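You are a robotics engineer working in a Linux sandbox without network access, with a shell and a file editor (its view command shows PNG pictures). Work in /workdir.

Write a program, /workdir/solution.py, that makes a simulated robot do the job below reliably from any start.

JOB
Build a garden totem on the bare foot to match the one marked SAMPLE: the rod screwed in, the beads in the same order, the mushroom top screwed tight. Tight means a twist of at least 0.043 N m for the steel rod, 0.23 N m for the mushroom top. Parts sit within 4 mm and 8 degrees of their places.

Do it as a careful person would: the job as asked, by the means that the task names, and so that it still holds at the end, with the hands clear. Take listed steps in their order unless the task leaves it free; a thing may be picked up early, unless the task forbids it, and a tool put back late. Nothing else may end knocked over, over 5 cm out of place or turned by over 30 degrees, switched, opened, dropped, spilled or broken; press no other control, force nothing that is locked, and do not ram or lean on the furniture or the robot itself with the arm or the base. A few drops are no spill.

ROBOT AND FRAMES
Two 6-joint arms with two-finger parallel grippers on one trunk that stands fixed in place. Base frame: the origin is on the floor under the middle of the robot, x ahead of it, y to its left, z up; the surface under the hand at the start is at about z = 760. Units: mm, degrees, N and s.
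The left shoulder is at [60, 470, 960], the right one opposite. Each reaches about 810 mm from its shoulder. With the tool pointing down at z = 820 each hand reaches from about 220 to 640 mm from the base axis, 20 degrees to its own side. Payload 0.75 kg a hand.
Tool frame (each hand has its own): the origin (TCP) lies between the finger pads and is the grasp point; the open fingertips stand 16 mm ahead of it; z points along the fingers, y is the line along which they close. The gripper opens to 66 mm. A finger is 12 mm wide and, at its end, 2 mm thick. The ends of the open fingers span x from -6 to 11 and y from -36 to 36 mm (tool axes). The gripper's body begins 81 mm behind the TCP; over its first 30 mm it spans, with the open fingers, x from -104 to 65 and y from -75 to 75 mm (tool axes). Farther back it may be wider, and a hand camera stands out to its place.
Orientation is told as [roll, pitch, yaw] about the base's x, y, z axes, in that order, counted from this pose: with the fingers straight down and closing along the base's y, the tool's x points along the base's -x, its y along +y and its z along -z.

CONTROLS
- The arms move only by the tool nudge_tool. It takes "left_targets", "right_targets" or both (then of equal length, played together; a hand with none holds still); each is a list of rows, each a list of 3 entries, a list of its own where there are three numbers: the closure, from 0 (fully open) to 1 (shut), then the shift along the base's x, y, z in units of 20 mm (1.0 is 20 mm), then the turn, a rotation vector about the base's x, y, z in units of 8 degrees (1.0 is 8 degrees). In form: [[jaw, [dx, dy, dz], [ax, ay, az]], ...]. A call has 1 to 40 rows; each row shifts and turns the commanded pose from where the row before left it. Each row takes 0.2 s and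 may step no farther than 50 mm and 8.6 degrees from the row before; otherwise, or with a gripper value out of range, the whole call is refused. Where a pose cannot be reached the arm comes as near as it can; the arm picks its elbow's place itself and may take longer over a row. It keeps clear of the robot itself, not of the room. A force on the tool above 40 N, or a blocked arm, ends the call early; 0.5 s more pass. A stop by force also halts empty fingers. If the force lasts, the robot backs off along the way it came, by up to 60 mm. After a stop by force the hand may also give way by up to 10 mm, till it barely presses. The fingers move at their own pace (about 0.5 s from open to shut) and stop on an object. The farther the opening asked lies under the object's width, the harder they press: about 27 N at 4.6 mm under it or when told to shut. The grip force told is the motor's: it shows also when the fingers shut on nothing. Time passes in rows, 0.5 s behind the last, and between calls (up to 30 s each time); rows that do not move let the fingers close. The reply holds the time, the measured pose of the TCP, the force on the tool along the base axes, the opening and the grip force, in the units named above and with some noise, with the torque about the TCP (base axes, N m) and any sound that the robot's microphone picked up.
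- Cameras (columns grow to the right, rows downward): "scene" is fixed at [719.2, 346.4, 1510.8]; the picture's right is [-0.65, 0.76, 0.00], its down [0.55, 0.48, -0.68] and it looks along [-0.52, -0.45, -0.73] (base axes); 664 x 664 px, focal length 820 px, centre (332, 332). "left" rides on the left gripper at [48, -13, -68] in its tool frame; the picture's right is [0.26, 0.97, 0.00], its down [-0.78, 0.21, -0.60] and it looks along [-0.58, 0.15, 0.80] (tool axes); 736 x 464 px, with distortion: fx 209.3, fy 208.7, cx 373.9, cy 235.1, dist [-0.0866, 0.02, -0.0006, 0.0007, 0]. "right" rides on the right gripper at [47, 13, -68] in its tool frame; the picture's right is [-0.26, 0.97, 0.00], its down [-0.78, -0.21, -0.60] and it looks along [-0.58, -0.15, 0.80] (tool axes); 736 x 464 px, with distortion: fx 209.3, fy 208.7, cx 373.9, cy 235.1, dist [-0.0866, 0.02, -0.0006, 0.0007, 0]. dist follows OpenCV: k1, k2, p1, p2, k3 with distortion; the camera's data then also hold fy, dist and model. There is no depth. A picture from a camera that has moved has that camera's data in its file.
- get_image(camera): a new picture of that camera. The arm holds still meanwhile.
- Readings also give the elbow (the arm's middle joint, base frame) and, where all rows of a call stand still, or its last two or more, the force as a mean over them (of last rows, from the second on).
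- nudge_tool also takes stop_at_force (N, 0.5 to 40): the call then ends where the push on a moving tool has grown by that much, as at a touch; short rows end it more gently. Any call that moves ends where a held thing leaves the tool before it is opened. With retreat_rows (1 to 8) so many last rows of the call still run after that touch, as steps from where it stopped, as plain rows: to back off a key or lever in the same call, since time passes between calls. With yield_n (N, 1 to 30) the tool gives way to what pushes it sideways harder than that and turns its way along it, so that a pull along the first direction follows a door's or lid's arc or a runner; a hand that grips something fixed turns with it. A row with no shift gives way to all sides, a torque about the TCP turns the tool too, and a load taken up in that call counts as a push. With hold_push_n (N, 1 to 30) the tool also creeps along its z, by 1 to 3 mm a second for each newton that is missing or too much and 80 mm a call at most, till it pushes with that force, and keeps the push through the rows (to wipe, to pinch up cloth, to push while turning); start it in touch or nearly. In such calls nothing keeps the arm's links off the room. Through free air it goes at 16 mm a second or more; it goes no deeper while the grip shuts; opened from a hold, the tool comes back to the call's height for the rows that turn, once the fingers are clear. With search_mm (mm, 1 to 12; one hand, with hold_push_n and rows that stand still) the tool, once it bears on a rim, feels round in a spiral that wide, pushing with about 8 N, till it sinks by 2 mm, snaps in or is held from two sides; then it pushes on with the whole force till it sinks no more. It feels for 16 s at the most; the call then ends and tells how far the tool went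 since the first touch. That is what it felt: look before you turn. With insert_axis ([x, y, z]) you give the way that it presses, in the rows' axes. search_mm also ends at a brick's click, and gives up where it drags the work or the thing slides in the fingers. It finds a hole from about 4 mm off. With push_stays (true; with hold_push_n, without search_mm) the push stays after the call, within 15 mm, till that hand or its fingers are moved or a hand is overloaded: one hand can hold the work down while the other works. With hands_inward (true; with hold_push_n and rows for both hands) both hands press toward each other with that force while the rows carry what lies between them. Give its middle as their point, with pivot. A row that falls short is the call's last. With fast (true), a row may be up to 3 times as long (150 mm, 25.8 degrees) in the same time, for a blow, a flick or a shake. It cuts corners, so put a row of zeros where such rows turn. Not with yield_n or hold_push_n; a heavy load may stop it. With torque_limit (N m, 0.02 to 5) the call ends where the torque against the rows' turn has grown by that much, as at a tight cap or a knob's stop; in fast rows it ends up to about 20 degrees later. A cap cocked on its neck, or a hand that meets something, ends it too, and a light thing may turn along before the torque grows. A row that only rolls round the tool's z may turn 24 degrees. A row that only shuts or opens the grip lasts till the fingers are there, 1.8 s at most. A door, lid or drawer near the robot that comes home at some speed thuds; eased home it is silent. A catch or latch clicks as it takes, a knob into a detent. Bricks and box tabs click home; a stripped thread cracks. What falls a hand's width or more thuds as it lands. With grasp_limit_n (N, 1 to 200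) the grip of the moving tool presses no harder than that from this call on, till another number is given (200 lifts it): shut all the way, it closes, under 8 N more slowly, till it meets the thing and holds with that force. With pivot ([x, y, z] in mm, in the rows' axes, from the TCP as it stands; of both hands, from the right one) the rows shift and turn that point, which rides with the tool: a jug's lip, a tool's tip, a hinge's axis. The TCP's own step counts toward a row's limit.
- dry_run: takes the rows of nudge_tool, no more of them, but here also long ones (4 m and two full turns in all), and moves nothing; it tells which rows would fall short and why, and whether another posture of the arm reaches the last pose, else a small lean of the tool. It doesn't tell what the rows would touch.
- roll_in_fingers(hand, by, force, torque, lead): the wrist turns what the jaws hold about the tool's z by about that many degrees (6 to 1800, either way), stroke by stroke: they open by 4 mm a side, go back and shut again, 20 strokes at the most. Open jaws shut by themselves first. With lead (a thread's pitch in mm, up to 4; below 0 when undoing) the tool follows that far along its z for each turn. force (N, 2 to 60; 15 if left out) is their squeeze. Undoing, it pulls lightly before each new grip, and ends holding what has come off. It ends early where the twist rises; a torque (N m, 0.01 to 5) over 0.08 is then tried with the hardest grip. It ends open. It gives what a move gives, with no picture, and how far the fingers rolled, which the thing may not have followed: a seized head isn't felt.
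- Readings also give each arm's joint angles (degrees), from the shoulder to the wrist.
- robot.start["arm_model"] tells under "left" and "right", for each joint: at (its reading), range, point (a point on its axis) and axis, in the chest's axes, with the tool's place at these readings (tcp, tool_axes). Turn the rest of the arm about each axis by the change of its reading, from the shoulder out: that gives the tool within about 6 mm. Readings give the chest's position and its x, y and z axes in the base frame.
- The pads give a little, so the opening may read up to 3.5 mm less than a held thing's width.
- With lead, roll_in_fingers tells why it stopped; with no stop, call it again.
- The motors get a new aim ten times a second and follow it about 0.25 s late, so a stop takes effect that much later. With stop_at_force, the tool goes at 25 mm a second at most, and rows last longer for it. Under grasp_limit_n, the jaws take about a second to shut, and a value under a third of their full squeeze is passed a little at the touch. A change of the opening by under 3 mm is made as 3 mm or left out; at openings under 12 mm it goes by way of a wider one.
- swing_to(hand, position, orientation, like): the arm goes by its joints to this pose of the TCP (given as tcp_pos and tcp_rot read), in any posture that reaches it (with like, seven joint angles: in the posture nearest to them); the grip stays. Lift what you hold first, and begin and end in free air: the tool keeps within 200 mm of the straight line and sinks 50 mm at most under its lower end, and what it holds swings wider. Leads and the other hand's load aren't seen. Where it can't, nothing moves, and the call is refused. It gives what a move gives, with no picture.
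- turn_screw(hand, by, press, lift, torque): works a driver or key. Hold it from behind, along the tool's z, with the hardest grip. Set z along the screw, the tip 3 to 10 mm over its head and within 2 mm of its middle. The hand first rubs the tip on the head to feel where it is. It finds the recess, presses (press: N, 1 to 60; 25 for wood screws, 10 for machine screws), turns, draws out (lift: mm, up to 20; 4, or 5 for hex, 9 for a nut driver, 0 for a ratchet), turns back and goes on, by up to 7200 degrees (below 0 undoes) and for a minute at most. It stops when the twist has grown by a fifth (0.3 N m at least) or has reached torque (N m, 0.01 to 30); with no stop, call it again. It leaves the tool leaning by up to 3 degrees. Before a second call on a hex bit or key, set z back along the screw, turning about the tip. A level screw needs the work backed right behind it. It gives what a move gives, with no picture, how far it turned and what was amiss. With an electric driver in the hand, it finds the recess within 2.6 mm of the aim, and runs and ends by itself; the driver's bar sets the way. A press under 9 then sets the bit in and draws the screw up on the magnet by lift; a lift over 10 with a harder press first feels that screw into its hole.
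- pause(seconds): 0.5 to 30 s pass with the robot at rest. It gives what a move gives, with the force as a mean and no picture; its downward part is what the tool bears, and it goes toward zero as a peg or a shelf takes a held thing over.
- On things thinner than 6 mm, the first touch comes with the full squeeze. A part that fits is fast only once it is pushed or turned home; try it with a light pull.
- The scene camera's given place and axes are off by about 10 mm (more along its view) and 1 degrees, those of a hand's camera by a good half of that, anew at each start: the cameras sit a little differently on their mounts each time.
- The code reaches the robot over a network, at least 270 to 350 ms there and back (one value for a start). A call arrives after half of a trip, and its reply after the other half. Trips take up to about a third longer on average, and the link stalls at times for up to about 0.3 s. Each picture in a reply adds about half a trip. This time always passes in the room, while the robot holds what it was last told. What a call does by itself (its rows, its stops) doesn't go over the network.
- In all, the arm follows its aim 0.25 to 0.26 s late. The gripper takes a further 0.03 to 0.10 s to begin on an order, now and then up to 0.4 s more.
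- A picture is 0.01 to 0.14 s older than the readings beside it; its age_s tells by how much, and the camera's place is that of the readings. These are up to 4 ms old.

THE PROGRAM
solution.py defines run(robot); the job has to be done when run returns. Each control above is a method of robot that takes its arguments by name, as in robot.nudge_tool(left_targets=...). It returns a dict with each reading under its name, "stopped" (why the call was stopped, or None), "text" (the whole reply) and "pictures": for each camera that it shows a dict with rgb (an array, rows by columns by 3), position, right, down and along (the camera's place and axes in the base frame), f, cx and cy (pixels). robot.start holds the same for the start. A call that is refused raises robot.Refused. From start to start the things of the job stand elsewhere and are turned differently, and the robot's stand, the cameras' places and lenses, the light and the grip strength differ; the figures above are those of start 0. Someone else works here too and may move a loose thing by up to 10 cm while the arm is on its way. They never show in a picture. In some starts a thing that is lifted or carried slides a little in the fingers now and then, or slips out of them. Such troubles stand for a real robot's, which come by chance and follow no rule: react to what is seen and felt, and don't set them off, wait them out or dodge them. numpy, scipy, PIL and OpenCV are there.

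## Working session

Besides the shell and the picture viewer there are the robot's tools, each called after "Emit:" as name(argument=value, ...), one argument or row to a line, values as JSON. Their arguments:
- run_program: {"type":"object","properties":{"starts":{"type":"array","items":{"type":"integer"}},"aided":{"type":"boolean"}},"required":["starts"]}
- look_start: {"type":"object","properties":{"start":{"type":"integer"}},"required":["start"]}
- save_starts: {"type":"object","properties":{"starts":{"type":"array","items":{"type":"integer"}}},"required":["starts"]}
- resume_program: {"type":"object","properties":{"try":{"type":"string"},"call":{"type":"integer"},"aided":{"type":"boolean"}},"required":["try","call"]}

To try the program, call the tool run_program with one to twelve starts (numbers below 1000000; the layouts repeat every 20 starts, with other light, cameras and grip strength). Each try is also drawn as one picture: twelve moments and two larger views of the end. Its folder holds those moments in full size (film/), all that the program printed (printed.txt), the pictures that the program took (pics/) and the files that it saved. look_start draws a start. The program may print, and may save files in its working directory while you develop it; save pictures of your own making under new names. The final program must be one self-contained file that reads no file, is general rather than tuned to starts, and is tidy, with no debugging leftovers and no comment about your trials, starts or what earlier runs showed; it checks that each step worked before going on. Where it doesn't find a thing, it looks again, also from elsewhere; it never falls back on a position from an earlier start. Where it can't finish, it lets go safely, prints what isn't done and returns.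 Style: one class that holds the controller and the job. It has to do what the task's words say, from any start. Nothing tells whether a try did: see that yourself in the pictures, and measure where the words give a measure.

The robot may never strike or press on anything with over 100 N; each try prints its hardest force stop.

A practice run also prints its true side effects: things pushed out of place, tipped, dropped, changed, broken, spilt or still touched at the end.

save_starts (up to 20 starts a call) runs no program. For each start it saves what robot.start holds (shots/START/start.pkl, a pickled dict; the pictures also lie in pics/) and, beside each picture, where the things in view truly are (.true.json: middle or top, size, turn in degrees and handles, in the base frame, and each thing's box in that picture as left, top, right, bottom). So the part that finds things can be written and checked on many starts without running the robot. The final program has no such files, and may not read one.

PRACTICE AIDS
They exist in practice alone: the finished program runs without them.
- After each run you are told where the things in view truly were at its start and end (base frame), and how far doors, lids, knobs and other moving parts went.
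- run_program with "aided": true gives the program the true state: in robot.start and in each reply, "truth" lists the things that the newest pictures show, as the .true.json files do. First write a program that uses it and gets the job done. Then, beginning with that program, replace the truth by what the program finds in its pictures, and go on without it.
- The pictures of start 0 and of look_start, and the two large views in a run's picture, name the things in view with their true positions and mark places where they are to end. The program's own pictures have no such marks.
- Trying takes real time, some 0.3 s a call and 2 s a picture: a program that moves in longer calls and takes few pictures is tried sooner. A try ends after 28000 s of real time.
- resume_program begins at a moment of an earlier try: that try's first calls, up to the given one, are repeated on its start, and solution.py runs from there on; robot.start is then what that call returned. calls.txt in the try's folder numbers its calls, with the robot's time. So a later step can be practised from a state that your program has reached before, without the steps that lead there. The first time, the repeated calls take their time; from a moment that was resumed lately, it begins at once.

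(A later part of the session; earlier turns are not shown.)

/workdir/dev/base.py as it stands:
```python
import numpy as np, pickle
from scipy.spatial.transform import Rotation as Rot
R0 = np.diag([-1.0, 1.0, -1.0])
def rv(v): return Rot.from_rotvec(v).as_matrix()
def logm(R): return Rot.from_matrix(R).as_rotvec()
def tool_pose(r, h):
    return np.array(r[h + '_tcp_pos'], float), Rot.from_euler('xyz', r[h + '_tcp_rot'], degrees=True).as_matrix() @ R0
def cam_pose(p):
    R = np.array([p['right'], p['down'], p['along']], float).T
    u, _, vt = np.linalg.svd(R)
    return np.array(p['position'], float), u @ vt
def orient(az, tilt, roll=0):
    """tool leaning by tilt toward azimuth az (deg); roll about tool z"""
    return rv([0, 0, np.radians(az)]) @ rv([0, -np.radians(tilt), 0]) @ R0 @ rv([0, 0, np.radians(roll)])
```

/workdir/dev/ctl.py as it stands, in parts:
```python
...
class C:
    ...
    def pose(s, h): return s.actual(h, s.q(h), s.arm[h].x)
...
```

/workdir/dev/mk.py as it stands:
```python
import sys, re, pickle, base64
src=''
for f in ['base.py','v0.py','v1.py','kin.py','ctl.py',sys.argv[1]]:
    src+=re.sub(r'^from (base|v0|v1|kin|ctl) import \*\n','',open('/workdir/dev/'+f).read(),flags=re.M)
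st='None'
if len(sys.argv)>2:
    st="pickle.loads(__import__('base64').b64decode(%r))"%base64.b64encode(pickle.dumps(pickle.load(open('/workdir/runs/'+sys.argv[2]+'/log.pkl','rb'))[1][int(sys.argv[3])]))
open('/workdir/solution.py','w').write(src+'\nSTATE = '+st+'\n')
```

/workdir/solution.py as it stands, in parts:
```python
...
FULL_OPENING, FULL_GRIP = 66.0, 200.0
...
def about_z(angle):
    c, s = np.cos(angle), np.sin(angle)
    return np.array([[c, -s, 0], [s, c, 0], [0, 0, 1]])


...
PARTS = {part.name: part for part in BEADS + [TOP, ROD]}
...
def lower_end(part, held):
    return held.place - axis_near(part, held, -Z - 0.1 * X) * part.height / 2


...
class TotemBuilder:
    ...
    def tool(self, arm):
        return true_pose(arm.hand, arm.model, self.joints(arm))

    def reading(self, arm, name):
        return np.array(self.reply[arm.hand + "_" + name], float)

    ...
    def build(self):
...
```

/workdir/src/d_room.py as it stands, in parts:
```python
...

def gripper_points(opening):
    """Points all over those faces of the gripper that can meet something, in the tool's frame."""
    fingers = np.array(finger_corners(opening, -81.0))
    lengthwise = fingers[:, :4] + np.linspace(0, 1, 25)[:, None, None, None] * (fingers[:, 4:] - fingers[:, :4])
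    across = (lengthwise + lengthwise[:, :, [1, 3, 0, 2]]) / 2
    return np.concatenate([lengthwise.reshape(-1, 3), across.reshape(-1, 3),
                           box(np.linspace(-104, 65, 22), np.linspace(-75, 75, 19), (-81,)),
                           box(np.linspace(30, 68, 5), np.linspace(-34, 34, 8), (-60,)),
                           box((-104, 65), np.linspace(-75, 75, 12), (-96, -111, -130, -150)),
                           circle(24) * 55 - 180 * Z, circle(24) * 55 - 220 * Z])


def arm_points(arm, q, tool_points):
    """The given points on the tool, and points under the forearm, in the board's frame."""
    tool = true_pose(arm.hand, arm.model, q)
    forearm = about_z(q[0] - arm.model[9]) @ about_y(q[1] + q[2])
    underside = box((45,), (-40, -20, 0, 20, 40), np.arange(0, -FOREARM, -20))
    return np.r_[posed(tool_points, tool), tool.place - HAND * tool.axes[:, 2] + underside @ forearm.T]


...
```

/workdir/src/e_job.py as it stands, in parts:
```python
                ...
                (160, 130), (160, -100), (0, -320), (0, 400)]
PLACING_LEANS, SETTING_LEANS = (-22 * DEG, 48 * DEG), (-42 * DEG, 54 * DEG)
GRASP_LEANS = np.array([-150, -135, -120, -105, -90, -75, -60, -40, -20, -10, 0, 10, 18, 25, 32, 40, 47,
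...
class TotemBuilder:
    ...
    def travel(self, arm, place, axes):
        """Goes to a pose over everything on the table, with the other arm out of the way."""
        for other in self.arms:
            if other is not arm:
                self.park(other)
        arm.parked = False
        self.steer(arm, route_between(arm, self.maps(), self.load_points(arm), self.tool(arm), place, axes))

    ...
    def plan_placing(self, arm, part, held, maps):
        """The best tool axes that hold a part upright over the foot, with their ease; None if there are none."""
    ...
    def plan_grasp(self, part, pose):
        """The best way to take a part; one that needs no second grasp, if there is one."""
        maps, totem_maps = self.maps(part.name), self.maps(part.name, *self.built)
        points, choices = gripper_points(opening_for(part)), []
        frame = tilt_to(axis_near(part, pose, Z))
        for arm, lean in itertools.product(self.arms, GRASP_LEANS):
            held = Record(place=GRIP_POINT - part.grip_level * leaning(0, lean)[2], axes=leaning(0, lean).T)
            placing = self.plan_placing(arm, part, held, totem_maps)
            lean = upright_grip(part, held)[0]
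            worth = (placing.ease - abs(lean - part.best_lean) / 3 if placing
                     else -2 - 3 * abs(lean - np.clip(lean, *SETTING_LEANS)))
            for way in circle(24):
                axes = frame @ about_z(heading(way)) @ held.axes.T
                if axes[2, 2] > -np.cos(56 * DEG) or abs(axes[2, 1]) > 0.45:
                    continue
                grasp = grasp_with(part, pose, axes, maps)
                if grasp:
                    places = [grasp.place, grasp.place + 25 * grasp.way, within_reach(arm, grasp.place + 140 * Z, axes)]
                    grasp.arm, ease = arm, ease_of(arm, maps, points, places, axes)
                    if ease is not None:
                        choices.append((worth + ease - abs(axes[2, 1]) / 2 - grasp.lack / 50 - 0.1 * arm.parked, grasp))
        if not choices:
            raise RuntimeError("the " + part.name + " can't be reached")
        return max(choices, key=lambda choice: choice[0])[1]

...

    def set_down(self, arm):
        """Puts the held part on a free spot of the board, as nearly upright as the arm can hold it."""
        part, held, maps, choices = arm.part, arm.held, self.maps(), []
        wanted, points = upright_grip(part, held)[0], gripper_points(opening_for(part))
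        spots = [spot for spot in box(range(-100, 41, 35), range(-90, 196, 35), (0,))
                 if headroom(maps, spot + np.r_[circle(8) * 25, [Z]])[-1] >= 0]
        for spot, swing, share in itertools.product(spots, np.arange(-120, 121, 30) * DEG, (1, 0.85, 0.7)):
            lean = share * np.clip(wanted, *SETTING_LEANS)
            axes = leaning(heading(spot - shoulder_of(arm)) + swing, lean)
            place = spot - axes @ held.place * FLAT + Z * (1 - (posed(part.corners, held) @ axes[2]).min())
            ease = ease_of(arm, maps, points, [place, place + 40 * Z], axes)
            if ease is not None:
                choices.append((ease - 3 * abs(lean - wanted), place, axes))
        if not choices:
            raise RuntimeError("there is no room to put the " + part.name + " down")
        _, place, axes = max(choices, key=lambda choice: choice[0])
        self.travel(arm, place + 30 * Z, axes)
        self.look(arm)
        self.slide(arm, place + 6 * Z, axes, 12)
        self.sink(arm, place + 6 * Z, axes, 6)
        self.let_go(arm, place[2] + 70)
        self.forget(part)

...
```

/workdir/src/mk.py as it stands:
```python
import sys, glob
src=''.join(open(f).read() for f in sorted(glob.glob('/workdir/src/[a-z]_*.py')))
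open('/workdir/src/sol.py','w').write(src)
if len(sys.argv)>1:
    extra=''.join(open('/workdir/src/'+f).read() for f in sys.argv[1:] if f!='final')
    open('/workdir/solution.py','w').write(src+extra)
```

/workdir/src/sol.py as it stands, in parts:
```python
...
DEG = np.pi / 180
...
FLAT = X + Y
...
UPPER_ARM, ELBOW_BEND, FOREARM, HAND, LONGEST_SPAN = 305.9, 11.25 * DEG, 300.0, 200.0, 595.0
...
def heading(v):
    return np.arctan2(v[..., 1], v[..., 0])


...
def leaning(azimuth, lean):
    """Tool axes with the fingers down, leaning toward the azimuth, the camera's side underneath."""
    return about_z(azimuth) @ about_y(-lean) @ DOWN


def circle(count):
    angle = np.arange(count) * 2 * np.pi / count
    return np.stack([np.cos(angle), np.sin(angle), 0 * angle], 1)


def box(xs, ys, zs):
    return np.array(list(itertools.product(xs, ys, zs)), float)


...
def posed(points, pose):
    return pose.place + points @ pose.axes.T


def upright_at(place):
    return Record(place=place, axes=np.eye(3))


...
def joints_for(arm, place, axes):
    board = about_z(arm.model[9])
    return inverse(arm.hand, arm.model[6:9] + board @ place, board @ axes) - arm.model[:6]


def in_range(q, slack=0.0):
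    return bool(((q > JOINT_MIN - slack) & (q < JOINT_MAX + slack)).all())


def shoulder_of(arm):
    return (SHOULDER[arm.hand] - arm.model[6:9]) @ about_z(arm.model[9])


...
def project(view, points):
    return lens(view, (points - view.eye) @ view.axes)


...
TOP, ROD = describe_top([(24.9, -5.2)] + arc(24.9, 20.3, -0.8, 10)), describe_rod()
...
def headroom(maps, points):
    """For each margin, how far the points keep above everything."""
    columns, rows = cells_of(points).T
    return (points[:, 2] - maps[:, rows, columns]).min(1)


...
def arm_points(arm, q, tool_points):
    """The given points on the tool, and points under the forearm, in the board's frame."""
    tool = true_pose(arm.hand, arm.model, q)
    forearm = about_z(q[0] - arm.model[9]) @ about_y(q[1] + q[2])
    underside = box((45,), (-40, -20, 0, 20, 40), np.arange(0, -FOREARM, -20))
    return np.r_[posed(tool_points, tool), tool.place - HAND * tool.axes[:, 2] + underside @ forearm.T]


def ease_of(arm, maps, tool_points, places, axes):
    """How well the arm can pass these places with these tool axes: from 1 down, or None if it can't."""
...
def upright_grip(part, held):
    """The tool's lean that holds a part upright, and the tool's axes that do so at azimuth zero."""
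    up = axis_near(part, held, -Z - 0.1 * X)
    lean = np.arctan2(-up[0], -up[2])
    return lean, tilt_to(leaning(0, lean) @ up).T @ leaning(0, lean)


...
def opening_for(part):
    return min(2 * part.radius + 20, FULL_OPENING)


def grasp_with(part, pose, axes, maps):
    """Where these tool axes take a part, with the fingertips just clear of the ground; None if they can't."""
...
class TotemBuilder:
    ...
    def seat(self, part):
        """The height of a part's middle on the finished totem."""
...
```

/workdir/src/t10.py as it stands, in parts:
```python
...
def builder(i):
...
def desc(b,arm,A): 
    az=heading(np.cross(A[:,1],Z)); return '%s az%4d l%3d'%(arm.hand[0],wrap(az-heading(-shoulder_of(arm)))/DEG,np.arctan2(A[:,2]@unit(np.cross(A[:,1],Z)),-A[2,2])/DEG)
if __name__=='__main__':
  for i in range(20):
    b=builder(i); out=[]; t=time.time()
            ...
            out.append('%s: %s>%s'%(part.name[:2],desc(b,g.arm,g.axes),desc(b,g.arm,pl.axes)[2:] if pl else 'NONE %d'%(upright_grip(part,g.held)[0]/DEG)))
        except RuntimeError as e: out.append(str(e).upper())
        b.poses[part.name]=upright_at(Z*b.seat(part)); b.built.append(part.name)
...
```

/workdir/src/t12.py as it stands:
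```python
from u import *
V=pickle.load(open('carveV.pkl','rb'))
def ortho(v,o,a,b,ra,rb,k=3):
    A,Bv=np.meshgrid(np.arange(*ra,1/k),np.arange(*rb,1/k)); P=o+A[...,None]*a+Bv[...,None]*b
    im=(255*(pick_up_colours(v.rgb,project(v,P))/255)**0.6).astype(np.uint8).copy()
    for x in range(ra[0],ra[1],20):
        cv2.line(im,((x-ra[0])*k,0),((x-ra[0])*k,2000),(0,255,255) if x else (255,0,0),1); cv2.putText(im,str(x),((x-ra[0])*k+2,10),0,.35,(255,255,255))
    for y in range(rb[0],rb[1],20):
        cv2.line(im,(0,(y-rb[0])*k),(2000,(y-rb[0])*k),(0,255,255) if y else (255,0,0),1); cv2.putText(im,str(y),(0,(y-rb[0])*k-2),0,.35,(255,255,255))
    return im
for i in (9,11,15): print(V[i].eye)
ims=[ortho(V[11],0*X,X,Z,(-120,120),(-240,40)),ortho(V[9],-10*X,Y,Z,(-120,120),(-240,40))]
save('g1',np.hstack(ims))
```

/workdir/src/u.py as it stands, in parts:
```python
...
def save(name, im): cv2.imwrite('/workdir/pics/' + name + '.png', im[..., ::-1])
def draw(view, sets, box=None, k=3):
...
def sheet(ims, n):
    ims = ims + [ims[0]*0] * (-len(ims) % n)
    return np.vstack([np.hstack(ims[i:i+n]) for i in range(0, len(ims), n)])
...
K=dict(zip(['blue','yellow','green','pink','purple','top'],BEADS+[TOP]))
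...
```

View /workdir/pics/g1.png

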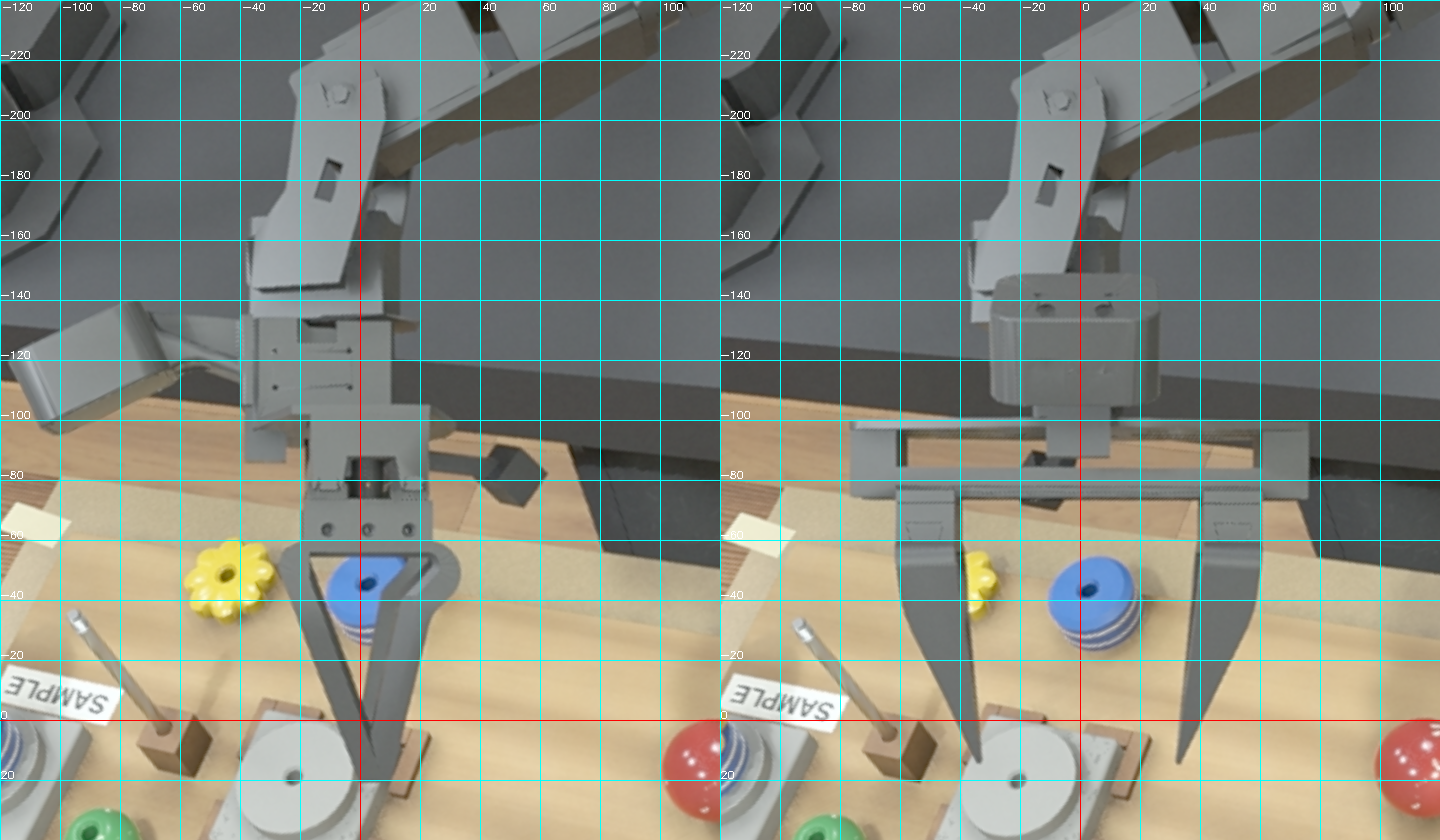

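```bash
cd /workdir/src; python3 - <<'EOF'
s=open('d_room.py').read()
i=s.index('def gripper_points'); j=s.index('def arm_points')
s=s[:i]+'''def skin(sections, gap=9.0):
    """Points all over a body that is given by rectangular sections: z, the span in x and the span in y."""
    points = []
    for ends in zip(sections, sections[1:]):
        first, last = np.array([[[x0, y0, z], [x1, y1, z]] for z, x0, x1, y0, y1 in ends], float)
        size = np.maximum(first[1] - first[0], last[1] - last[0]) + np.abs(first[0] - last[0]) * Z
        shares = box(*[np.linspace(0, 1, 2 + int(length / gap)) for length in size])
        shares = shares[((shares == 0) | (shares == 1)).any(1)]
        low, high = first[:, None] + shares[:, 2:] * (last - first)[:, None]
        points.append(low + shares * (high - low))
    return np.concatenate(points)


FINGER = skin([(16, -2, 10, 0, 2), (-45, -26, 28, 5, 27), (-75, -20, 20, 5, 27)], 7)
GRIPPER_BODY = np.r_[skin([(-74, -20, 20, -75, 75), (-100, -26, 24, -75, 75)]),  # the fingers' rail
                     skin([(-69, 35, 60, -24, 24), (-82, 22, 65, -24, 24), (-95, 22, 60, -24, 24)]),  # the camera
                     skin([(-87, -39, 33, -25, 25), (-100, -39, 33, -40, 40)]),  # the motor
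                     skin([(-95, -104, -96, -25, 25), (-117, -114, -39, -25, 25)]),  # the housing beside it
                     skin([(-115, -39, 39, -39, 39), (-220, -39, 39, -39, 39)], 14)]  # the wrist


def gripper_points(opening):
    return np.r_[FINGER + Y * opening / 2, (FINGER + Y * opening / 2) * [1, -1, 1], GRIPPER_BODY]


'''+s[j:]
s=s.replace("underside = box((45,), (-40, -20, 0, 20, 40), np.arange(0, -FOREARM, -20))","underside = box((35,), (-35, -12, 12, 35), np.arange(0, -FOREARM, -20))")
open('d_room.py','w').write(s)
s=open('e_job.py').read()
s=s.replace("(-42 * DEG, 54 * DEG)","(-46 * DEG, 60 * DEG)").replace("np.cos(56 * DEG)","np.cos(61 * DEG)")
open('e_job.py','w').write(s)
EOF
python3 mk.py; cat >> t12.py <<'EOF'
P=gripper_points(66); print(len(P)); ims=[]
for i in (2,6,9,11,13,17,20,23):
    u=Record(**vars(V[i])); u.rgb=255*(u.rgb/255)**0.6; c=project(u,-90*Z); b=(int(c[0])-200,int(c[1])-200,int(c[0])+200,int(c[1])+200)
    ims.append(draw(u,[project(u,P)],b,1))
save('g1',sheet(ims,4))
EOF
python3 t12.py; python3 t10.py
```

```text
[-552.71    7.17  -55.66]
[-25.06 554.4  -55.94]
[-234.92  -79.3  -588.53]
2194
0 st: r az  -4 l 17>az   0 l 17 | [r az 119 l  0 239] | bl: l az  -5 l 25>az   0 l 25 | ye: l az -20 l 32>az   0 l 32 | gr: r az-109 l 10>az   0 l  9 | pi: l az -50 l 25>az   0 l 25 | pu: l az   9 l 25>az   0 l 25 | mu: r az  10 l 40>az   0 l 39 | [r az 119 l  0 239] 3s
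1 st: l az  -3 l 31>az   0 l 32 | [l az 119 l  0 239] | bl: l az -33 l 18>az   0 l 17 | ye: l az  11 l 18>az   0 l 17 | gr: l az -33 l 28>az   0 l 32 | pi: l az -33 l 10>az   0 l  9 | pu: l az  41 l-43>az -75 l 47 | mu: l az  -3 l 18>az   0 l 17 | [l az 119 l  0 239] 3s
2 st: l az -10 l 25>az   0 l 25 | [l az 119 l  0 239] | bl: r az  13 l 32>az   0 l 32 | ye: l az -10 l  0>az   0 l  0 | gr: l az -25 l 25>az   0 l 25 | pi: l az  19 l  0>az   0 l  0 | pu: l az   4 l  0>az   0 l  0 | mu: l az -25 l 10>az   0 l  9 | [l az 119 l  0 239] 3s
3 st: l az -10 l 32>az   0 l 32 | [l az 119 l  0 239] | bl: l az-101 l 11>az   0 l 25 | ye: l az -40 l 25>az   0 l 25 | gr: r az -84 l 25>az   0 l 25 | pi: l az  19 l 10>az   0 l  9 | pu: l az -40 l 10>az   0 l  9 | mu: l az   4 l 10>az   0 l  9 | [l az 119 l  0 239] 3s
4 st: r az -18 l 25>az   0 l 25 | [l az  55 l 38 112] | bl: l az -11 l 32>az   0 l 32 | ye: l az  18 l 25>az   0 l 25 | gr: r az  41 l 25>az   0 l 25 | pi: l az 138 l 25>az   0 l 25 | pu: l az -11 l 25>az   0 l 25 | mu: r az  11 l 32>az   0 l 32 | [l az  55 l 38 112] 3s
5 st: r az -18 l 25>az   0 l 25 | [l az  55 l 38 112] | bl: l az -41 l 32>az   0 l 32 | ye: l az  18 l 25>az   0 l 25 | gr: r az -48 l 32>az   0 l 32 | pi: l az 109 l  8>az   0 l 25 | pu: r az  11 l 25>az   0 l 25 | mu: l az -11 l 25>az   0 l 25 | [l az  55 l 38 112] 3s
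6 st: r az -10 l 18>az   0 l 17 | [r az 119 l  0 239] | bl: r az -25 l  0>az   0 l  0 | ye: r az  34 l 18>az   0 l 17 | gr: r az  34 l 10>az   0 l  9 | pi: r az -10 l  0>az   0 l  0 | pu: r az  34 l 18>az   0 l 17 | mu: r az  34 l-20>az   0 l-19 | [r az 119 l  0 239] 3s
7 st: r az -18 l 40>az   0 l 39 | [l az  55 l 38 112] | bl: l az -17 l 32>az   0 l 32 | ye: l az  27 l 25>az   0 l 25 | gr: l az  -2 l 25>az   0 l 25 | pi: l az  -2 l 25>az   0 l 25 | pu: l az  42 l 25>az   0 l 25 | mu: l az  -2 l 25>az   0 l 25 | [l az  55 l 38 112] 2s
8 st: r az  -4 l 17>az   0 l 17 | [r az 119 l  0 239] | bl: r az  25 l 25>az   0 l 25 | ye: l az   9 l 25>az   0 l 25 | gr: r az  10 l 10>az   0 l  9 | pi: l az  39 l 25>az   0 l 25 | pu: l az   9 l 25>az   0 l 25 | mu: r az  10 l 18>az   0 l 17 | [r az 119 l  0 239] 3s
9 st: r az -18 l 40>az   0 l 39 | [l az  55 l 38 112] | bl: l az -32 l 25>az   0 l 25 | ye: l az-109 l  8>az   0 l 25 | gr: r az -78 l 46>az   0 l 47 | pi: l az  12 l 25>az   0 l 25 | pu: r az -48 l 47>az   0 l 47 | mu: l az  12 l 25>az   0 l 25 | [l az  55 l 38 112] 2s
10 st: r az  -4 l 17>az   0 l 17 | [r az 119 l  0 239] | bl: l az -20 l 32>az   0 l 32 | ye: l az 115 l 11>az   0 l 24 | gr: r az -79 l 25>az   0 l 25 | pi: r az  71 l 17>az   0 l 25 | pu: l az   9 l 25>az   0 l 25 | mu: r az  10 l 18>az   0 l 17 | [r az 119 l  0 239] 3s
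11 st: r az -15 l 32>az   0 l 32 | [l az  48 l 46 96] | bl: r az 134 l  6>az   0 l 32 | ye: l az 135 l 32>az   0 l 32 | gr: r az-150 l 32>az   0 l 32 | pi: l az 105 l 32>az   0 l 32 | pu: r az -15 l 32>az   0 l 32 | mu: l az  15 l 32>az   0 l 32 | [l az  48 l 46 96] 2s
12 st: l az  -3 l 31>az   0 l 32 | [l az 119 l  0 239] | bl: l az-138 l  4>az   0 l 25 | ye: l az -18 l 18>az   0 l 17 | gr: l az -18 l 25>az   0 l 25 | pi: l az  87 l  6>az   0 l 24 | pu: r az -53 l 47>az   0 l 47 | mu: l az  11 l 25>az   0 l 25 | [l az 119 l  0 239] 3s
13 st: r az  -4 l 47>az   0 l 47 | [r az  40 l 46 80] | bl: r az -34 l 40>az   0 l 39 | ye: l az   0 l  0>NONE 0 | gr: r az  70 l 40>az   0 l 39 | pi: r az 148 l 23>az   0 l 39 | pu: r az  10 l 40>az   0 l 39 | mu: r az  85 l 40>az   0 l 39 | [r az  40 l 46 80] 2s
14 st: r az -18 l 40>az   0 l 39 | [l az  55 l 38 112] | bl: l az -94 l 10>az   0 l 25 | ye: l az 147 l 25>az   0 l 25 | gr: r az  41 l 47>az   0 l 47 | pi: l az  -2 l 25>az   0 l 25 | pu: r az-108 l 47>az   0 l 47 | mu: l az  12 l 25>az   0 l 25 | [l az  55 l 38 112] 2s
15 st: l az -10 l 32>az   0 l 32 | [l az 119 l  0 239] | bl: l az -72 l 15>az   0 l 25 | ye: l az   4 l 18>az   0 l 17 | gr: r az -24 l 10>NONE 10 | pi: l az  19 l 18>az   0 l 17 | pu: l az -55 l 17>az   0 l 17 | mu: l az -10 l 18>az   0 l 17 | [l az 119 l  0 239] 3s
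16 st: r az -18 l 40>az   0 l 39 | [l az  55 l 38 112] | bl: r az-153 l 40>az   0 l 39 | THE YELLOW BEAD CAN'T BE REACHED | gr: l az -17 l 25>az   0 l 25 | pi: l az  12 l 25>az   0 l 25 | pu: l az  42 l 25>az   0 l 25 | mu: l az  12 l 25>az   0 l 25 | [l az  55 l 38 112] 2s
17 st: l az   0 l 40>az   0 l 39 | [l az  55 l 13 112] | bl: l az  15 l 25>az   0 l 25 | ye: l az  17 l 12>az   0 l 32 | gr: l az -14 l 32>az   0 l 32 | pi: l az 165 l  3>az   0 l 17 | pu: l az   0 l 18>az   0 l 17 | mu: l az  15 l 18>az   0 l 17 | [l az  55 l 21 112] 3s
18 st: r az  -4 l 17>az   0 l 17 | [r az 119 l  0 239] | bl: l az  -5 l 25>az   0 l 25 | ye: r az  10 l 25>az   0 l 25 | gr: r az -94 l 10>az   0 l  9 | pi: l az 144 l 25>az   0 l 25 | pu: l az-125 l 25>az   0 l 25 | mu: l az  75 l-16>NONE 119 | [r az 119 l  0 239] 3s
19 st: r az  -4 l 47>az   0 l 47 | [r az  40 l 45 80] | bl: r az-127 l 22>az   0 l 39 | ye: r az  -4 l 40>az   0 l 39 | gr: r az  70 l 40>az   0 l 39 | pi: r az  85 l 40>az   0 l 39 | pu: r az  40 l 40>az   0 l 39 | mu: r az  10 l 40>az   0 l 39 | [r az  40 l 45 80] 2s
```

```bash
cd /workdir/src; cat > ed.py <<'EOF'
class Ed:
    def __init__(s,f): s.f='/workdir/src/'+f; s.s=open(s.f).read()
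    def rep(s,a,b,n=1):
        assert s.s.count(a)==n,(s.s.count(a),a)
        s.s=s.s.replace(a,b); return s
    def between(s,a,b,new):
        i=s.s.index(a); j=s.s.index(b,i) if b else len(s.s)
        s.s=s.s[:i]+new+s.s[j:]; return s
    def __enter__(s): return s
    def __exit__(s,t,*a):
        if t is None: open(s.f,'w').write(s.s)
EOF
python3 - <<'EOF'
from ed import Ed
with Ed('e_job.py') as e:
    e.rep('''            worth = (placing.ease - abs(lean - part.best_lean) / 3 if placing
                     else -2 - 3 * abs(lean - np.clip(lean, *SETTING_LEANS)))
            for way in circle(24):''','''            worth = placing.ease if placing else -1 - 3 * abs(lean - np.clip(lean, *SETTING_LEANS))
            worth -= abs(lean - part.best_lean) / 3
            for way in circle(72):''')
    e.between("    def set_down(","        _, place, axes = max(choices",'''    def plan_setting_down(self, arm):
        """The tool's pose that stands the held part, as upright as can be, on a free and handy spot of the board."""
        part, held, maps, choices = arm.part, arm.held, self.maps(), []
        wanted, points = upright_grip(part, held)[0], gripper_points(opening_for(part))
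        shoulder = min(map(shoulder_of, self.arms), key=np.linalg.norm)
        spots = [spot for spot in box(range(-110, 41, 30), range(-90, 211, 30), (0,))
                 if np.linalg.norm(spot) > 100 and headroom(maps, spot + circle(8) * 18)[-2] >= 0]
        leans = np.unique(np.clip(np.clip(wanted, *SETTING_LEANS) + np.array([-18, -8, 0, 8, 18]) * DEG, *SETTING_LEANS))
        for spot, swing, lean in itertools.product(spots, np.arange(-120, 121, 30) * DEG, leans):
            axes = leaning(heading(spot - shoulder_of(arm)) + swing, lean)
            place = spot - axes @ held.place * FLAT + Z * (1 - (posed(part.corners, held) @ axes[2]).min())
            ease = ease_of(arm, maps, points, [place, place + 40 * Z], axes)
            if ease is not None:
                far = max(np.linalg.norm(spot - shoulder) - 580, 0)
                choices.append((ease - 3 * abs(lean - wanted) - far / 100, place, axes))
        if not choices:
            raise RuntimeError("there is no room to put the " + part.name + " down")
        return max(choices, key=lambda choice: choice[0])[1:]

    def set_down(self, arm):
        part, (place, axes) = arm.part, self.plan_setting_down(arm)
''')
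    e.rep("        _, place, axes = max(choices, key=lambda choice: choice[0])\n        self.travel(arm, place + 30 * Z, axes)","        self.travel(arm, place + 30 * Z, axes)")
with Ed('t10.py') as e:
    e.rep("        except RuntimeError as e","""            if not pl:
                g.arm.part,g.arm.held=part,g.held; p,A=b.plan_setting_down(g.arm); c=p+A@g.held.place; g2=b.plan_grasp(part,upright_at(c*FLAT+Z*part.height/2))
                out.append('DOWN %s %s again %s %s'%(c.round(),desc(b,g.arm,A),desc(b,g2.arm,g2.axes),bool(b.plan_placing(g2.arm,part,g2.held,b.maps(*b.built)))))
        except RuntimeError as e""")
    e.rep("for i in range(20):","for i in (13,15,16,18,1,2,3,10):")
EOF
python3 mk.py; python3 t10.py
```

```text
13 st: r az  -9 l 47>az   0 l 47 | [r az  40 l 46 80] | bl: r az -34 l 40>az   0 l 39 | ye: l az   0 l 18>NONE 18 | DOWN [-110.  210.    9.] l az -10 l 18 again r az  85 l 40 True | gr: r az  75 l 40>az   0 l 39 | pi: r az 148 l 23>az   0 l 39 | pu: r az  10 l 40>az   0 l 39 | mu: r az  85 l 40>az   0 l 39 | [r az  40 l 46 80] 6s
15 st: l az  -5 l 32>az   0 l 32 | [l az 119 l  0 239] | bl: l az -82 l 12>az   0 l 25 | ye: l az   9 l 17>az   0 l 17 | gr: l az-155 l-20>az-105 l-20 | pi: l az  24 l 18>az   0 l 17 | pu: l az -50 l 10>az   0 l  9 | mu: l az -10 l 18>az   0 l 17 | [l az 119 l  0 239] 7s
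16 st: r az -23 l 40>az   0 l 39 | [l az  55 l 38 112] | bl: r az-143 l 40>az   0 l 39 | THE YELLOW BEAD CAN'T BE REACHED | gr: l az -12 l 25>az   0 l 25 | pi: l az  12 l 25>az   0 l 25 | pu: l az  42 l 25>az   0 l 25 | mu: l az  12 l 25>az   0 l 25 | [l az  55 l 38 112] 6s
18 st: r az  -4 l 17>az   0 l 17 | [r az 119 l  0 239] | bl: l az -10 l 25>az   0 l 25 | ye: r az   5 l 25>az   0 l 25 | gr: r az -89 l  9>az   0 l  9 | pi: l az 144 l 25>az   0 l 25 | pu: l az-130 l 25>az   0 l 25 | mu: l az  75 l-16>NONE 119 | DOWN [-110.    0.   25.] l az  51 l 59 again r az  10 l 18 True | [r az 119 l  0 239] 8s
1 st: l az  -8 l 32>az   0 l 32 | [l az 119 l  0 239] | bl: l az -33 l 18>az   0 l 17 | ye: l az  16 l 18>az   0 l 17 | gr: l az -33 l 28>az   0 l 32 | pi: l az -28 l 10>az   0 l  9 | pu: l az  41 l-43>az -75 l 47 | mu: l az  -8 l 18>az   0 l 17 | [l az 119 l  0 239] 6s
2 st: l az  -5 l 25>az   0 l 25 | [l az 119 l  0 239] | bl: r az   8 l 32>az   0 l 32 | ye: l az  -5 l  0>az   0 l  0 | gr: l az -20 l 25>az   0 l 25 | pi: l az  24 l  0>az   0 l  0 | pu: l az   4 l  0>az   0 l  0 | mu: l az -20 l 10>az   0 l  9 | [l az 119 l  0 239] 8s
3 st: l az  -5 l 32>az   0 l 32 | [l az 119 l  0 239] | bl: l az-111 l  9>az   0 l 25 | ye: l az -30 l 25>az   0 l 25 | gr: l az   9 l 32>az   0 l 32 | pi: l az  14 l 10>az   0 l  9 | pu: l az -40 l 10>az   0 l  9 | mu: l az   9 l  9>az   0 l  9 | [l az 119 l  0 239] 7s
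10 st: r az  -4 l 17>az   0 l 17 | [r az 119 l  0 239] | bl: l az -15 l 32>az   0 l 32 | ye: l az 115 l 11>az   0 l 24 | gr: r az -79 l 25>az   0 l 25 | pi: l az-144 l  9>az   0 l 25 | pu: l az   9 l 25>az   0 l 25 | mu: r az  10 l 18>az   0 l 17 | [r az 119 l  0 239] 7s
```

```bash
cd /workdir/src; cat > t13.py <<'EOF'
from t10 import *
b=builder(16); part=K['yellow']; pose=b.poses[part.name]; print(pose.place)
b.poses[ROD.name]=upright_at(Z*b.seat(ROD)); b.poses[K['blue'].name]=upright_at(Z*45)
maps=b.maps(part.name); pts=gripper_points(66)
for arm in b.arms:
  print(arm.hand, shoulder_of(arm))
  for lean in (32,40,47,53,58):
    row=[]
    for az in range(-60,91,5):
        axes=leaning(az*DEG,lean*DEG); g=grasp_with(part,pose,axes,maps)
        if not g: row.append('  L'); continue
        q=joints_for(arm,g.place,axes); h=headroom(maps,arm_points(arm,q,pts))
        row.append('%s%d'%(' r' if not in_range(q) else '  ',(h>1.5).sum()))
    print(lean,''.join(row))
print('  ',''.join('%3d'%a for a in range(-60,91,5)))
EOF
python3 t13.py
```

```text
[ 66. -82.   8.]
left [-465.  420.  190.]
32  r0 r0 r0 r0 r0 r0 r0 r0 r0 r0 r0 r0 r0 r0 r0 r0  L  L  L  L  L  L r0 r0 r0 r0 r0 r0 r0 r0 r0
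40  r0 r0 r0 r0 r0 r0 r0 r0 r0 r0 r0 r0 r0 r0 r0 r0 r0  L  L  L  L  L r0 r0 r0 r0 r0 r0 r0 r0 r0
47  r0 r0 r0 r0 r0 r0 r0 r0 r0 r0 r0 r0 r0 r0 r0 r0 r0  L  L  L  L r0 r0 r0 r0 r0 r0 r0 r0 r1 r2
53  r0  0  0 r0 r0  0  0 r0 r0 r0 r0 r0 r0 r0 r0 r0 r0  L  L  L  L  L r0 r0 r0 r0 r0 r0 r2 r3 r3
58   0 r0 r0 r0 r0 r0  0 r0 r0 r0 r0 r0 r0 r0 r0 r0 r0 r0  L  L  L  L r0 r0 r0 r0 r0 r0 r0 r3 r4
right [-465. -520.  190.]
32  r0 r0 r0 r0 r0 r0 r0 r0 r0 r0 r0 r0 r0 r0 r0 r0  L  L  L  L  L  L  0  0  0 r0 r0 r0 r0 r0 r0
40  r0 r0 r0 r0 r0 r0 r0 r0 r0 r0 r0 r0 r0  0  0  0  0  L  L  L  L  L  0  0  0  0  0 r0 r0 r0 r0
47  r0 r0 r0 r0 r0 r0 r0 r0 r0 r0 r0 r0 r0  0  0  0  0  L  L  L  L r0  0  0  0  0  0  0 r0 r0 r0
53  r0 r0 r0 r0 r0 r0 r0 r0 r0 r0 r0 r0  0  0  0  0  0  L  L  L  L  L r0  0  0  0  0  0  0 r0 r0
58  r0 r0 r0 r0 r0 r0 r0 r0 r0 r0 r0 r0  0  0  0  0  0  0  L  L  L  L r0  0  0  0  0  0 r0 r0 r0
   -60-55-50-45-40-35-30-25-20-15-10 -5  0  5 10 15 20 25 30 35 40 45 50 55 60 65 70 75 80 85 90
```

```bash
cd /workdir/src; cat > dev.py <<'EOF'


# ---- development layer: logging only ----
import pickle, time, traceback, builtins
np.set_printoptions(suppress=True, linewidth=250, precision=1)
LOG = open("log.txt", "w")
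STATE = None


class Proxy:
    def __init__(s, robot):
        s.r, s.n, s.truth, s.t, s.start, s.Refused, s.pics = robot, 0, {}, 0.0, robot.start, robot.Refused, 0
        s.note(robot.start)

    def note(s, r):
        for t in r.get("truth", []):
            s.truth[t["name"]] = dict(t, n=s.n)
        s.t = r.get("t", s.t)

    def __getattr__(s, name):
        def call(**kw):
            r = getattr(s.r, name)(**kw)
            s.n += 1
            s.note(r)
            ex = [l for l in r["text"].split("\n") if not l.startswith(("left_", "right_", "chest", "t:", "taken", "left joints", "right joints", "truth"))]
            if ex:
                say("   #", ex)
            return r
        return call


def say(*a):
    builtins.print("%4d %5.0f" % (PROXY.n, PROXY.t), *a, file=LOG, flush=True)


def print(*a):
    say("PRINT", *a)
    builtins.print(PROXY.n, *a)


def brief(x):
    if isinstance(x, Record):
        if hasattr(x, "name"): return x.name
        if hasattr(x, "hand"): return x.hand
        if hasattr(x, "rgb"): return "view"
        if hasattr(x, "sweep"): return "plan(%s %d)" % (x.arm.hand, x.angle / DEG)
        if hasattr(x, "place"): return "pose(%s z%s%s)" % (x.place, x.axes[:, 2].round(2).tolist(), " q%.2f" % x.quality if hasattr(x, "quality") else "")
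        return "rec"
    if isinstance(x, np.ndarray): return str(x) if x.ndim == 1 else "M"
    if isinstance(x, tuple): return "(" + ", ".join(map(brief, x)) + ")"
    if isinstance(x, (float, np.floating)): return "%.2f" % x
    return str(x)


class Dev(TotemBuilder):
    views = []

    def frame(s):
        T = s.robot.truth
        if "totem board" not in T: return None
        if not hasattr(s, "fr"):
            f = T["totem board"]; B = about_z(np.radians(f["yaw"] + 90))
            s.fr = np.array(f["centre"]) * FLAT + B @ [30, 0, 0] + 770 * Z, B
        return s.fr

    def true(s, name):
        t = s.robot.truth.get(name); fr = s.frame()
        return None if not (t and fr) else Record(p=(np.array(t["centre"]) - fr[0]) @ fr[1], tilt=t["tilt"], yaw=t["yaw"], age=s.robot.n - t["n"])

    def tell(s, name):
        t = s.true(name)
        return "-" if not t else "%s t%d y%d%s" % (t.p, t.tilt, t.yaw, " (old)" if t.age else "")

    def look(s, arm):
        t0 = time.process_time(); v = super().look(arm); tool = s.tool(arm)
        out = []
        for name, pose in v.found.items():
            t = s.true(name)
            out.append("%s %s t%d/%s q%.2f" % (name[:2], pose.place - t.p if t else pose.place, np.arccos(min(1, pose.axes[2, 2])) / DEG, t.tilt if t else "?", pose.quality))
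        say("  look", arm.hand, "q%.2f" % v.quality, "at", tool.place, "dq", arm.model[:6] / DEG, "foot", s.foot[:2], "cpu %.1f" % (time.process_time() - t0), "|", "; ".join(out))
        if arm.part:
            say("     held", arm.part.name, "est", posed(arm.held.place, tool), "t%d" % (np.arccos(abs((tool.axes @ arm.held.axes)[2, 2])) / DEG), "true", s.tell(arm.part.name), "foot", s.tell("bare totem foot"), "w", s.reading(arm, "grip_width"))
        s.views.append(dict(n=s.robot.n, hand=arm.hand, eye=v.eye, axes=v.axes, white=v.white, quality=v.quality, tool=vars(tool), mount=(arm.mount.eye, arm.mount.axes), lens=(v.focal, v.middle, v.dist),
                            opening=float(s.reading(arm, "grip_width")), part=arm.part and arm.part.name, held=arm.part and vars(arm.held), built=list(s.built), foot=s.foot,
                            truth={k: vars(s.true(k)) for k in s.robot.truth if s.true(k)}, poses={k: vars(p) for k, p in s.poses.items()}))
        return v

    def check_hold(s, arm, view):
        before = arm.held; super().check_hold(arm, view)
        if arm.held is not before:
            say("     hold changed", brief(before), "->", brief(arm.held), "est", posed(arm.held.place, s.tool(arm)))

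    def stroke(s, plan, part, height, force, push):
        y0 = s.true(part.name); r = super().stroke(plan, part, height, force, push); y1 = s.true(part.name)
        say("  stroke h%.1f f%d" % (height, force), "Tz %.2f" % r, "turn", y0 and round((y0.yaw - y1.yaw + 30) % 360 - 30), s.tell(part.name), "foot", s.tell("bare totem foot"), "Fz", s.fz)
        return r

    def sweep(s, plan, orientations, height, free=True):
        r = super().sweep(plan, orientations, height, free)
        if not free: s.fz = s.reading(plan.arm, "wrist_force")
        return r

    def plan_grasp(s, part, pose):
        g = super().plan_grasp(part, pose)
        say("  grasp", part.name, g.arm.hand, "pose", brief(pose), "true", s.tell(part.name), "q", joints_for(g.arm, g.place, g.axes) / DEG, "lean %d" % (upright_grip(part, g.held)[0] / DEG), "lack %.1f" % g.lack)
        return g

    def touch_down(s, arm, axes, offset, depth):
        r = super().touch_down(arm, axes, offset, depth)
        say("  touch", offset, "got %.1f" % r, "end", posed(lower_end(arm.part, arm.held), s.tool(arm)), "F", s.reading(arm, "wrist_force"), "true", s.tell(arm.part.name), "foot", s.tell("bare totem foot"))
        return r

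    def set_jaws(s, arm, opening, force=FULL_GRIP):
        super().set_jaws(arm, opening, force)

    def attempt(s, step, *parts):
        s.saved[s.robot.n] = pickle.dumps(dict(arms=[{**vars(a), "part": a.part and a.part.name, "mount": Record(**{**vars(a.mount), "rgb": None})} for a in s.arms], poses=s.poses, built=s.built, foot=s.foot,
                                               last_spots=s.last_spots, order=[b.name for b in s.order or []], fr=s.frame()))
        say("== STEP", step.__name__, *map(brief, parts))
        return super().attempt(step, *parts)


def traced(name):
    inner = getattr(Dev, name)
    def outer(s, *a, **k):
        try:
            r = inner(s, *a, **k)
        except Exception as e:
            say(" ", name, *map(brief, a), "RAISED", e); raise
        part = next((x for x in a if isinstance(x, Record) and hasattr(x, "name")), None)
        say(" ", name, *map(brief, a), "->", brief(r), "| true " + s.tell(part.name) if part else "")
        return r
    outer.__name__ = name
    setattr(Dev, name, outer)


for _name in ("approach", "pick_up", "sight", "set_down", "let_go", "rise_over", "begin_strokes", "recover", "lock_on", "view_spot"):
    traced(_name)


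def run(robot):
    global PROXY
    PROXY = Proxy(robot)
    b = Dev(PROXY); b.saved = {}
    try:
        if STATE:
            st = pickle.loads(STATE[0]); PROXY.n = STATE[1]
            for a, d in zip(b.arms, st.pop("arms")):
                vars(a).update(d); a.part = a.part and PARTS[a.part]
            vars(b).update(st); b.order = [PARTS[n] for n in b.order]
            steps = b.steps; b.steps = lambda: itertools.islice(steps(), STATE[2], None)
        b.build()
        say("END", *[(n, b.tell(n)) for n in PARTS])
    except Exception:
        say(traceback.format_exc()); builtins.print(traceback.format_exc()[-600:])
    finally:
        pickle.dump((b.views, b.saved), open("views.pkl", "wb"))
EOF
python3 mk.py dev.py; python3 -c "import ast;ast.parse(open('/workdir/solution.py').read())"
```

```text
(no output)
```

Emit:
run_program(
  starts=[0,7,2],
  aided=true,
)

```text
start 0: the program ran to its end; ended at 20 s after 9 calls; force stops 0; side effects: none; picture: runs/017_start0/film.png
truly, at the start (base frame, mm): blue bead middle [305.0, -56.0, 785.0], turned 60.0 degrees; yellow bead middle [306.0, -153.0, 778.0], turned -118.0 degrees; green bead middle [484.0, -146.0, 788.0], turned -23.0 degrees; pink bead middle [304.0, 231.0, 768.0], turned 177.0 degrees; purple bead middle [450.0, 66.0, 783.0], turned -89.0 degrees; steel rod middle [415.0, -135.0, 842.0], turned -90.0 degrees; mushroom top middle [369.0, 152.0, 790.0], turned -52.0 degrees; sample totem middle [457.0, -235.0, 866.0], turned -90.0 degrees; bare totem foot middle [425.0, -50.0, 785.0], turned -90.0 degrees; totem board middle [395.0, -50.0, 780.0], turned -90.0 degrees; phone middle [659.0, 183.0, 765.0], turned -126.0 degrees
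truly, at the end (base frame, mm): blue bead middle [305.0, -56.0, 785.0], turned 60.0 degrees; yellow bead middle [306.0, -153.0, 778.0], turned -118.0 degrees; green bead middle [484.0, -146.0, 788.0], turned -23.0 degrees; pink bead middle [304.0, 231.0, 768.0], turned 177.0 degrees; purple bead middle [450.0, 66.0, 783.0], turned -89.0 degrees; steel rod middle [415.0, -135.0, 842.0], turned -90.0 degrees; mushroom top middle [369.0, 152.0, 790.0], turned -52.0 degrees; sample totem middle [457.0, -235.0, 866.0], turned -90.0 degrees; bare totem foot middle [425.0, -50.0, 785.0], turned -90.0 degrees; totem board middle [395.0, -50.0, 780.0], turned -90.0 degrees; braided cord middle [683.0, -460.0, 766.0]; painted plate middle [699.0, -118.0, 771.0], turned -90.0 degrees; cord clasp middle [667.0, -568.0, 766.0], turned -100.0 degrees
1204, in view_spot
    return self.look(arm)
           ~~~~~~~~~^^^^^
  File "solution.py", line 1690, in look
    truth={k: vars(s.true(k)) for k in s.robot.truth if s.true(k)}, poses={k: vars(p) for k, p in s.poses.items()}))
                                                        ~~~~~~^^^
  File "solution.py", line 1673, in true
    return None if not (t and fr) else Record(p=(np.array(t["centre"]) - fr[0]) @ fr[1], tilt=t["tilt"], yaw=t["yaw"], age=s.robot.n - t["n"])
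                                                                                              ~^^^^^^^^
KeyError: 'tilt'

start 7: the program ran to its end; ended at 33 s after 18 calls; force stops 0; side effects: none; picture: runs/017_start7/film.png
truly, at the start (base frame, mm): blue bead middle [402.0, -65.0, 785.0], turned -94.0 degrees; yellow bead middle [555.0, 155.0, 778.0], turned -90.0 degrees; green bead middle [416.0, 46.0, 788.0], turned -88.0 degrees; pink bead middle [550.0, 341.0, 768.0], turned 26.0 degrees; purple bead middle [399.0, 156.0, 783.0], turned -176.0 degrees; steel rod middle [515.0, -35.0, 842.0], turned -90.0 degrees; mushroom top middle [475.0, 146.0, 790.0], turned -84.0 degrees; sample totem middle [557.0, -135.0, 866.0], turned -90.0 degrees; totem board middle [495.0, 50.0, 780.0], turned -90.0 degrees; bare totem foot middle [525.0, 50.0, 785.0], turned -90.0 degrees
truly, at the end (base frame, mm): blue bead middle [402.0, -65.0, 785.0], turned -94.0 degrees; yellow bead middle [555.0, 155.0, 778.0], turned -90.0 degrees; green bead middle [416.0, 46.0, 788.0], turned -88.0 degrees; pink bead middle [550.0, 341.0, 768.0], turned 26.0 degrees; purple bead middle [399.0, 156.0, 783.0], turned -176.0 degrees; steel rod middle [515.0, -35.0, 842.0], turned -90.0 degrees; mushroom top middle [475.0, 146.0, 790.0], turned -84.0 degrees; sample totem middle [557.0, -135.0, 866.0], turned -90.0 degrees; bare totem foot middle [525.0, 50.0, 785.0], turned -90.0 degrees; totem board middle [495.0, 50.0, 780.0], turned -90.0 degrees; painted plate middle [799.0, -18.0, 771.0], turned -90.0 degrees; phone middle [759.0, 283.0, 765.0], turned -126.0 degrees; braided cord middle [783.0, -360.0, 766.0]
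  File "solution.py", line 1336, in approach
    view = self.look(arm)
  File "solution.py", line 1690, in look
    truth={k: vars(s.true(k)) for k in s.robot.truth if s.true(k)}, poses={k: vars(p) for k, p in s.poses.items()}))
                                                        ~~~~~~^^^
  File "solution.py", line 1673, in true
    return None if not (t and fr) else Record(p=(np.array(t["centre"]) - fr[0]) @ fr[1], tilt=t["tilt"], yaw=t["yaw"], age=s.robot.n - t["n"])
                                                                                              ~^^^^^^^^
KeyError: 'tilt'

start 2: the program ran to its end; ended at 20 s after 9 calls; force stops 0; side effects: none; picture: runs/017_start2/film.png
truly, at the start (base frame, mm): blue bead middle [262.0, 85.0, 785.0], turned 23.0 degrees; yellow bead middle [254.0, 208.0, 778.0], turned 34.0 degrees; green bead middle [256.0, -92.0, 788.0], turned -90.0 degrees; pink bead middle [348.0, 326.0, 778.0], turned 165.0 degrees; purple bead middle [413.0, 9.0, 783.0], turned -170.0 degrees; steel rod middle [365.0, 15.0, 842.0], turned -90.0 degrees; mushroom top middle [453.0, 183.0, 790.0], turned 75.0 degrees; sample totem middle [407.0, -85.0, 866.0], turned -90.0 degrees; bare totem foot middle [375.0, 100.0, 785.0], turned -90.0 degrees; totem board middle [345.0, 100.0, 780.0], turned -90.0 degrees
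truly, at the end (base frame, mm): blue bead middle [262.0, 85.0, 785.0], turned 23.0 degrees; yellow bead middle [254.0, 208.0, 778.0], turned 34.0 degrees; green bead middle [256.0, -92.0, 788.0], turned -90.0 degrees; pink bead middle [348.0, 326.0, 778.0], turned 165.0 degrees; purple bead middle [413.0, 9.0, 783.0], turned -170.0 degrees; steel rod middle [365.0, 15.0, 842.0], turned -90.0 degrees; mushroom top middle [453.0, 183.0, 790.0], turned 75.0 degrees; sample totem middle [407.0, -85.0, 866.0], turned -90.0 degrees; bare totem foot middle [375.0, 100.0, 785.0], turned -90.0 degrees; totem board middle [345.0, 100.0, 780.0], turned -90.0 degrees; painted plate middle [649.0, 33.0, 771.0], turned -90.0 degrees; dusty tile middle [555.0, -550.0, 763.0], turned -104.0 degrees
1204, in view_spot
    return self.look(arm)
           ~~~~~~~~~^^^^^
  File "solution.py", line 1690, in look
    truth={k: vars(s.true(k)) for k in s.robot.truth if s.true(k)}, poses={k: vars(p) for k, p in s.poses.items()}))
                                                        ~~~~~~^^^
  File "solution.py", line 1673, in true
    return None if not (t and fr) else Record(p=(np.array(t["centre"]) - fr[0]) @ fr[1], tilt=t["tilt"], yaw=t["yaw"], age=s.robot.n - t["n"])
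                                                                                              ~^^^^^^^^
KeyError: 'tilt'
```

```bash
cd /workdir/src; sed -i 's/tilt=t\["tilt"\], yaw=t\["yaw"\]/tilt=t.get("tilt", 0), yaw=t.get("yaw", 0)/' dev.py; python3 mk.py dev.py; cut -c1-420 ../runs/017_start7/log.txt | head -20; wc -l *_*.py
```

```text
   0     0 == STEP find_board
   6     8   lock_on left view [array([520.,  48., 770.,   0.]), array([520. ,  48. , 770. ,   1.6]), array([520. ,  48. , 770. ,  -3.1]), array([520. ,  48. , 770. ,  -1.6]), array([384. , -72. , 770. ,   0.1]), array([384. , -72. , 770. ,   1.7]), array([384., -72., 770.,  -3.]), array([384. , -72. , 770. ,  -1.4]), array([736., 596., 770.,   0.]), array([736. , 596. , 770. ,   1.6]), array([736. , 596. , 770. ,  -
   6     8   lock_on right view [array([527.2,  46.3, 770.3,  -0. ])] -> True 
   6     8 == STEP read_sample
   9    18   look left q0.53 at [-31.7 -92.4 210.7] dq [-0.  -0.   0.3 -0.3 -0.6 -0. ] foot [-0.1  0. ] cpu 0.2 | 
   9    18   view_spot [  32. -185.   95.] 230 0.70 0 -> view 
  11    21   look left q0.57 at [ -53.8 -112.   207.7] dq [-0.  -0.   0.3 -0.2 -0.5 -0. ] foot [-0.3  0.1] cpu 0.2 | 
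  11    21   view_spot [  32. -185.   95.] 230 0.70 0.60 -> view 
  13    25   look left q0.59 at [ -5.9 -78.4 210.2] dq [ 0.1 -0.1  0.2 -0.5 -0.4 -0. ] foot [0. 0.] cpu 0.2 | 
  13    25   view_spot [  32. -185.   95.] 230 0.70 -0.60 -> view 
  13    25 == STEP add steel rod
  13    25   grasp steel rod left pose pose([-10. -85.  72.] z[0.0, 0.0, 1.0]) true [-10. -85.  72.] t0 y-90 q [-47.8  53.5  40.5  -1.2  54.3   3.2] lean 32 lack 0.0
  16    30   look left q0.57 at [-15.6 -80.2 194.1] dq [ 0.  -0.1  0.3 -0.5 -0.5  0.2] foot [-0.1  0.3] cpu 0.2 | 
  16    30   sight view steel rod pose([-10. -85.  72.] z[0.0, 0.0, 1.0]) [0.5 0.5 0.5] -> pose([-10.2 -84.4  71.9] z[-0.0, 0.01, 1.0] q0.55) | true [-10. -85.  72.] t0 y-90
  18    32   look left q0.58 at [-11.4 -84.4 155.5] dq [ 0.  -0.1  0.3 -0.4 -0.4  0.1] foot [-0.2  0.1] cpu 0.2 | 
  18    32   approach steel rod RAISED 'tilt'
  18    32   pick_up steel rod RAISED 'tilt'
  18    32 Traceback (most recent call last):
  File "solution.py", line 1757, in run
    b.build()
  209 a_head.py
  331 b_cam.py
  279 c_parts.py
  132 d_room.py
  654 e_job.py
 1605 total
```

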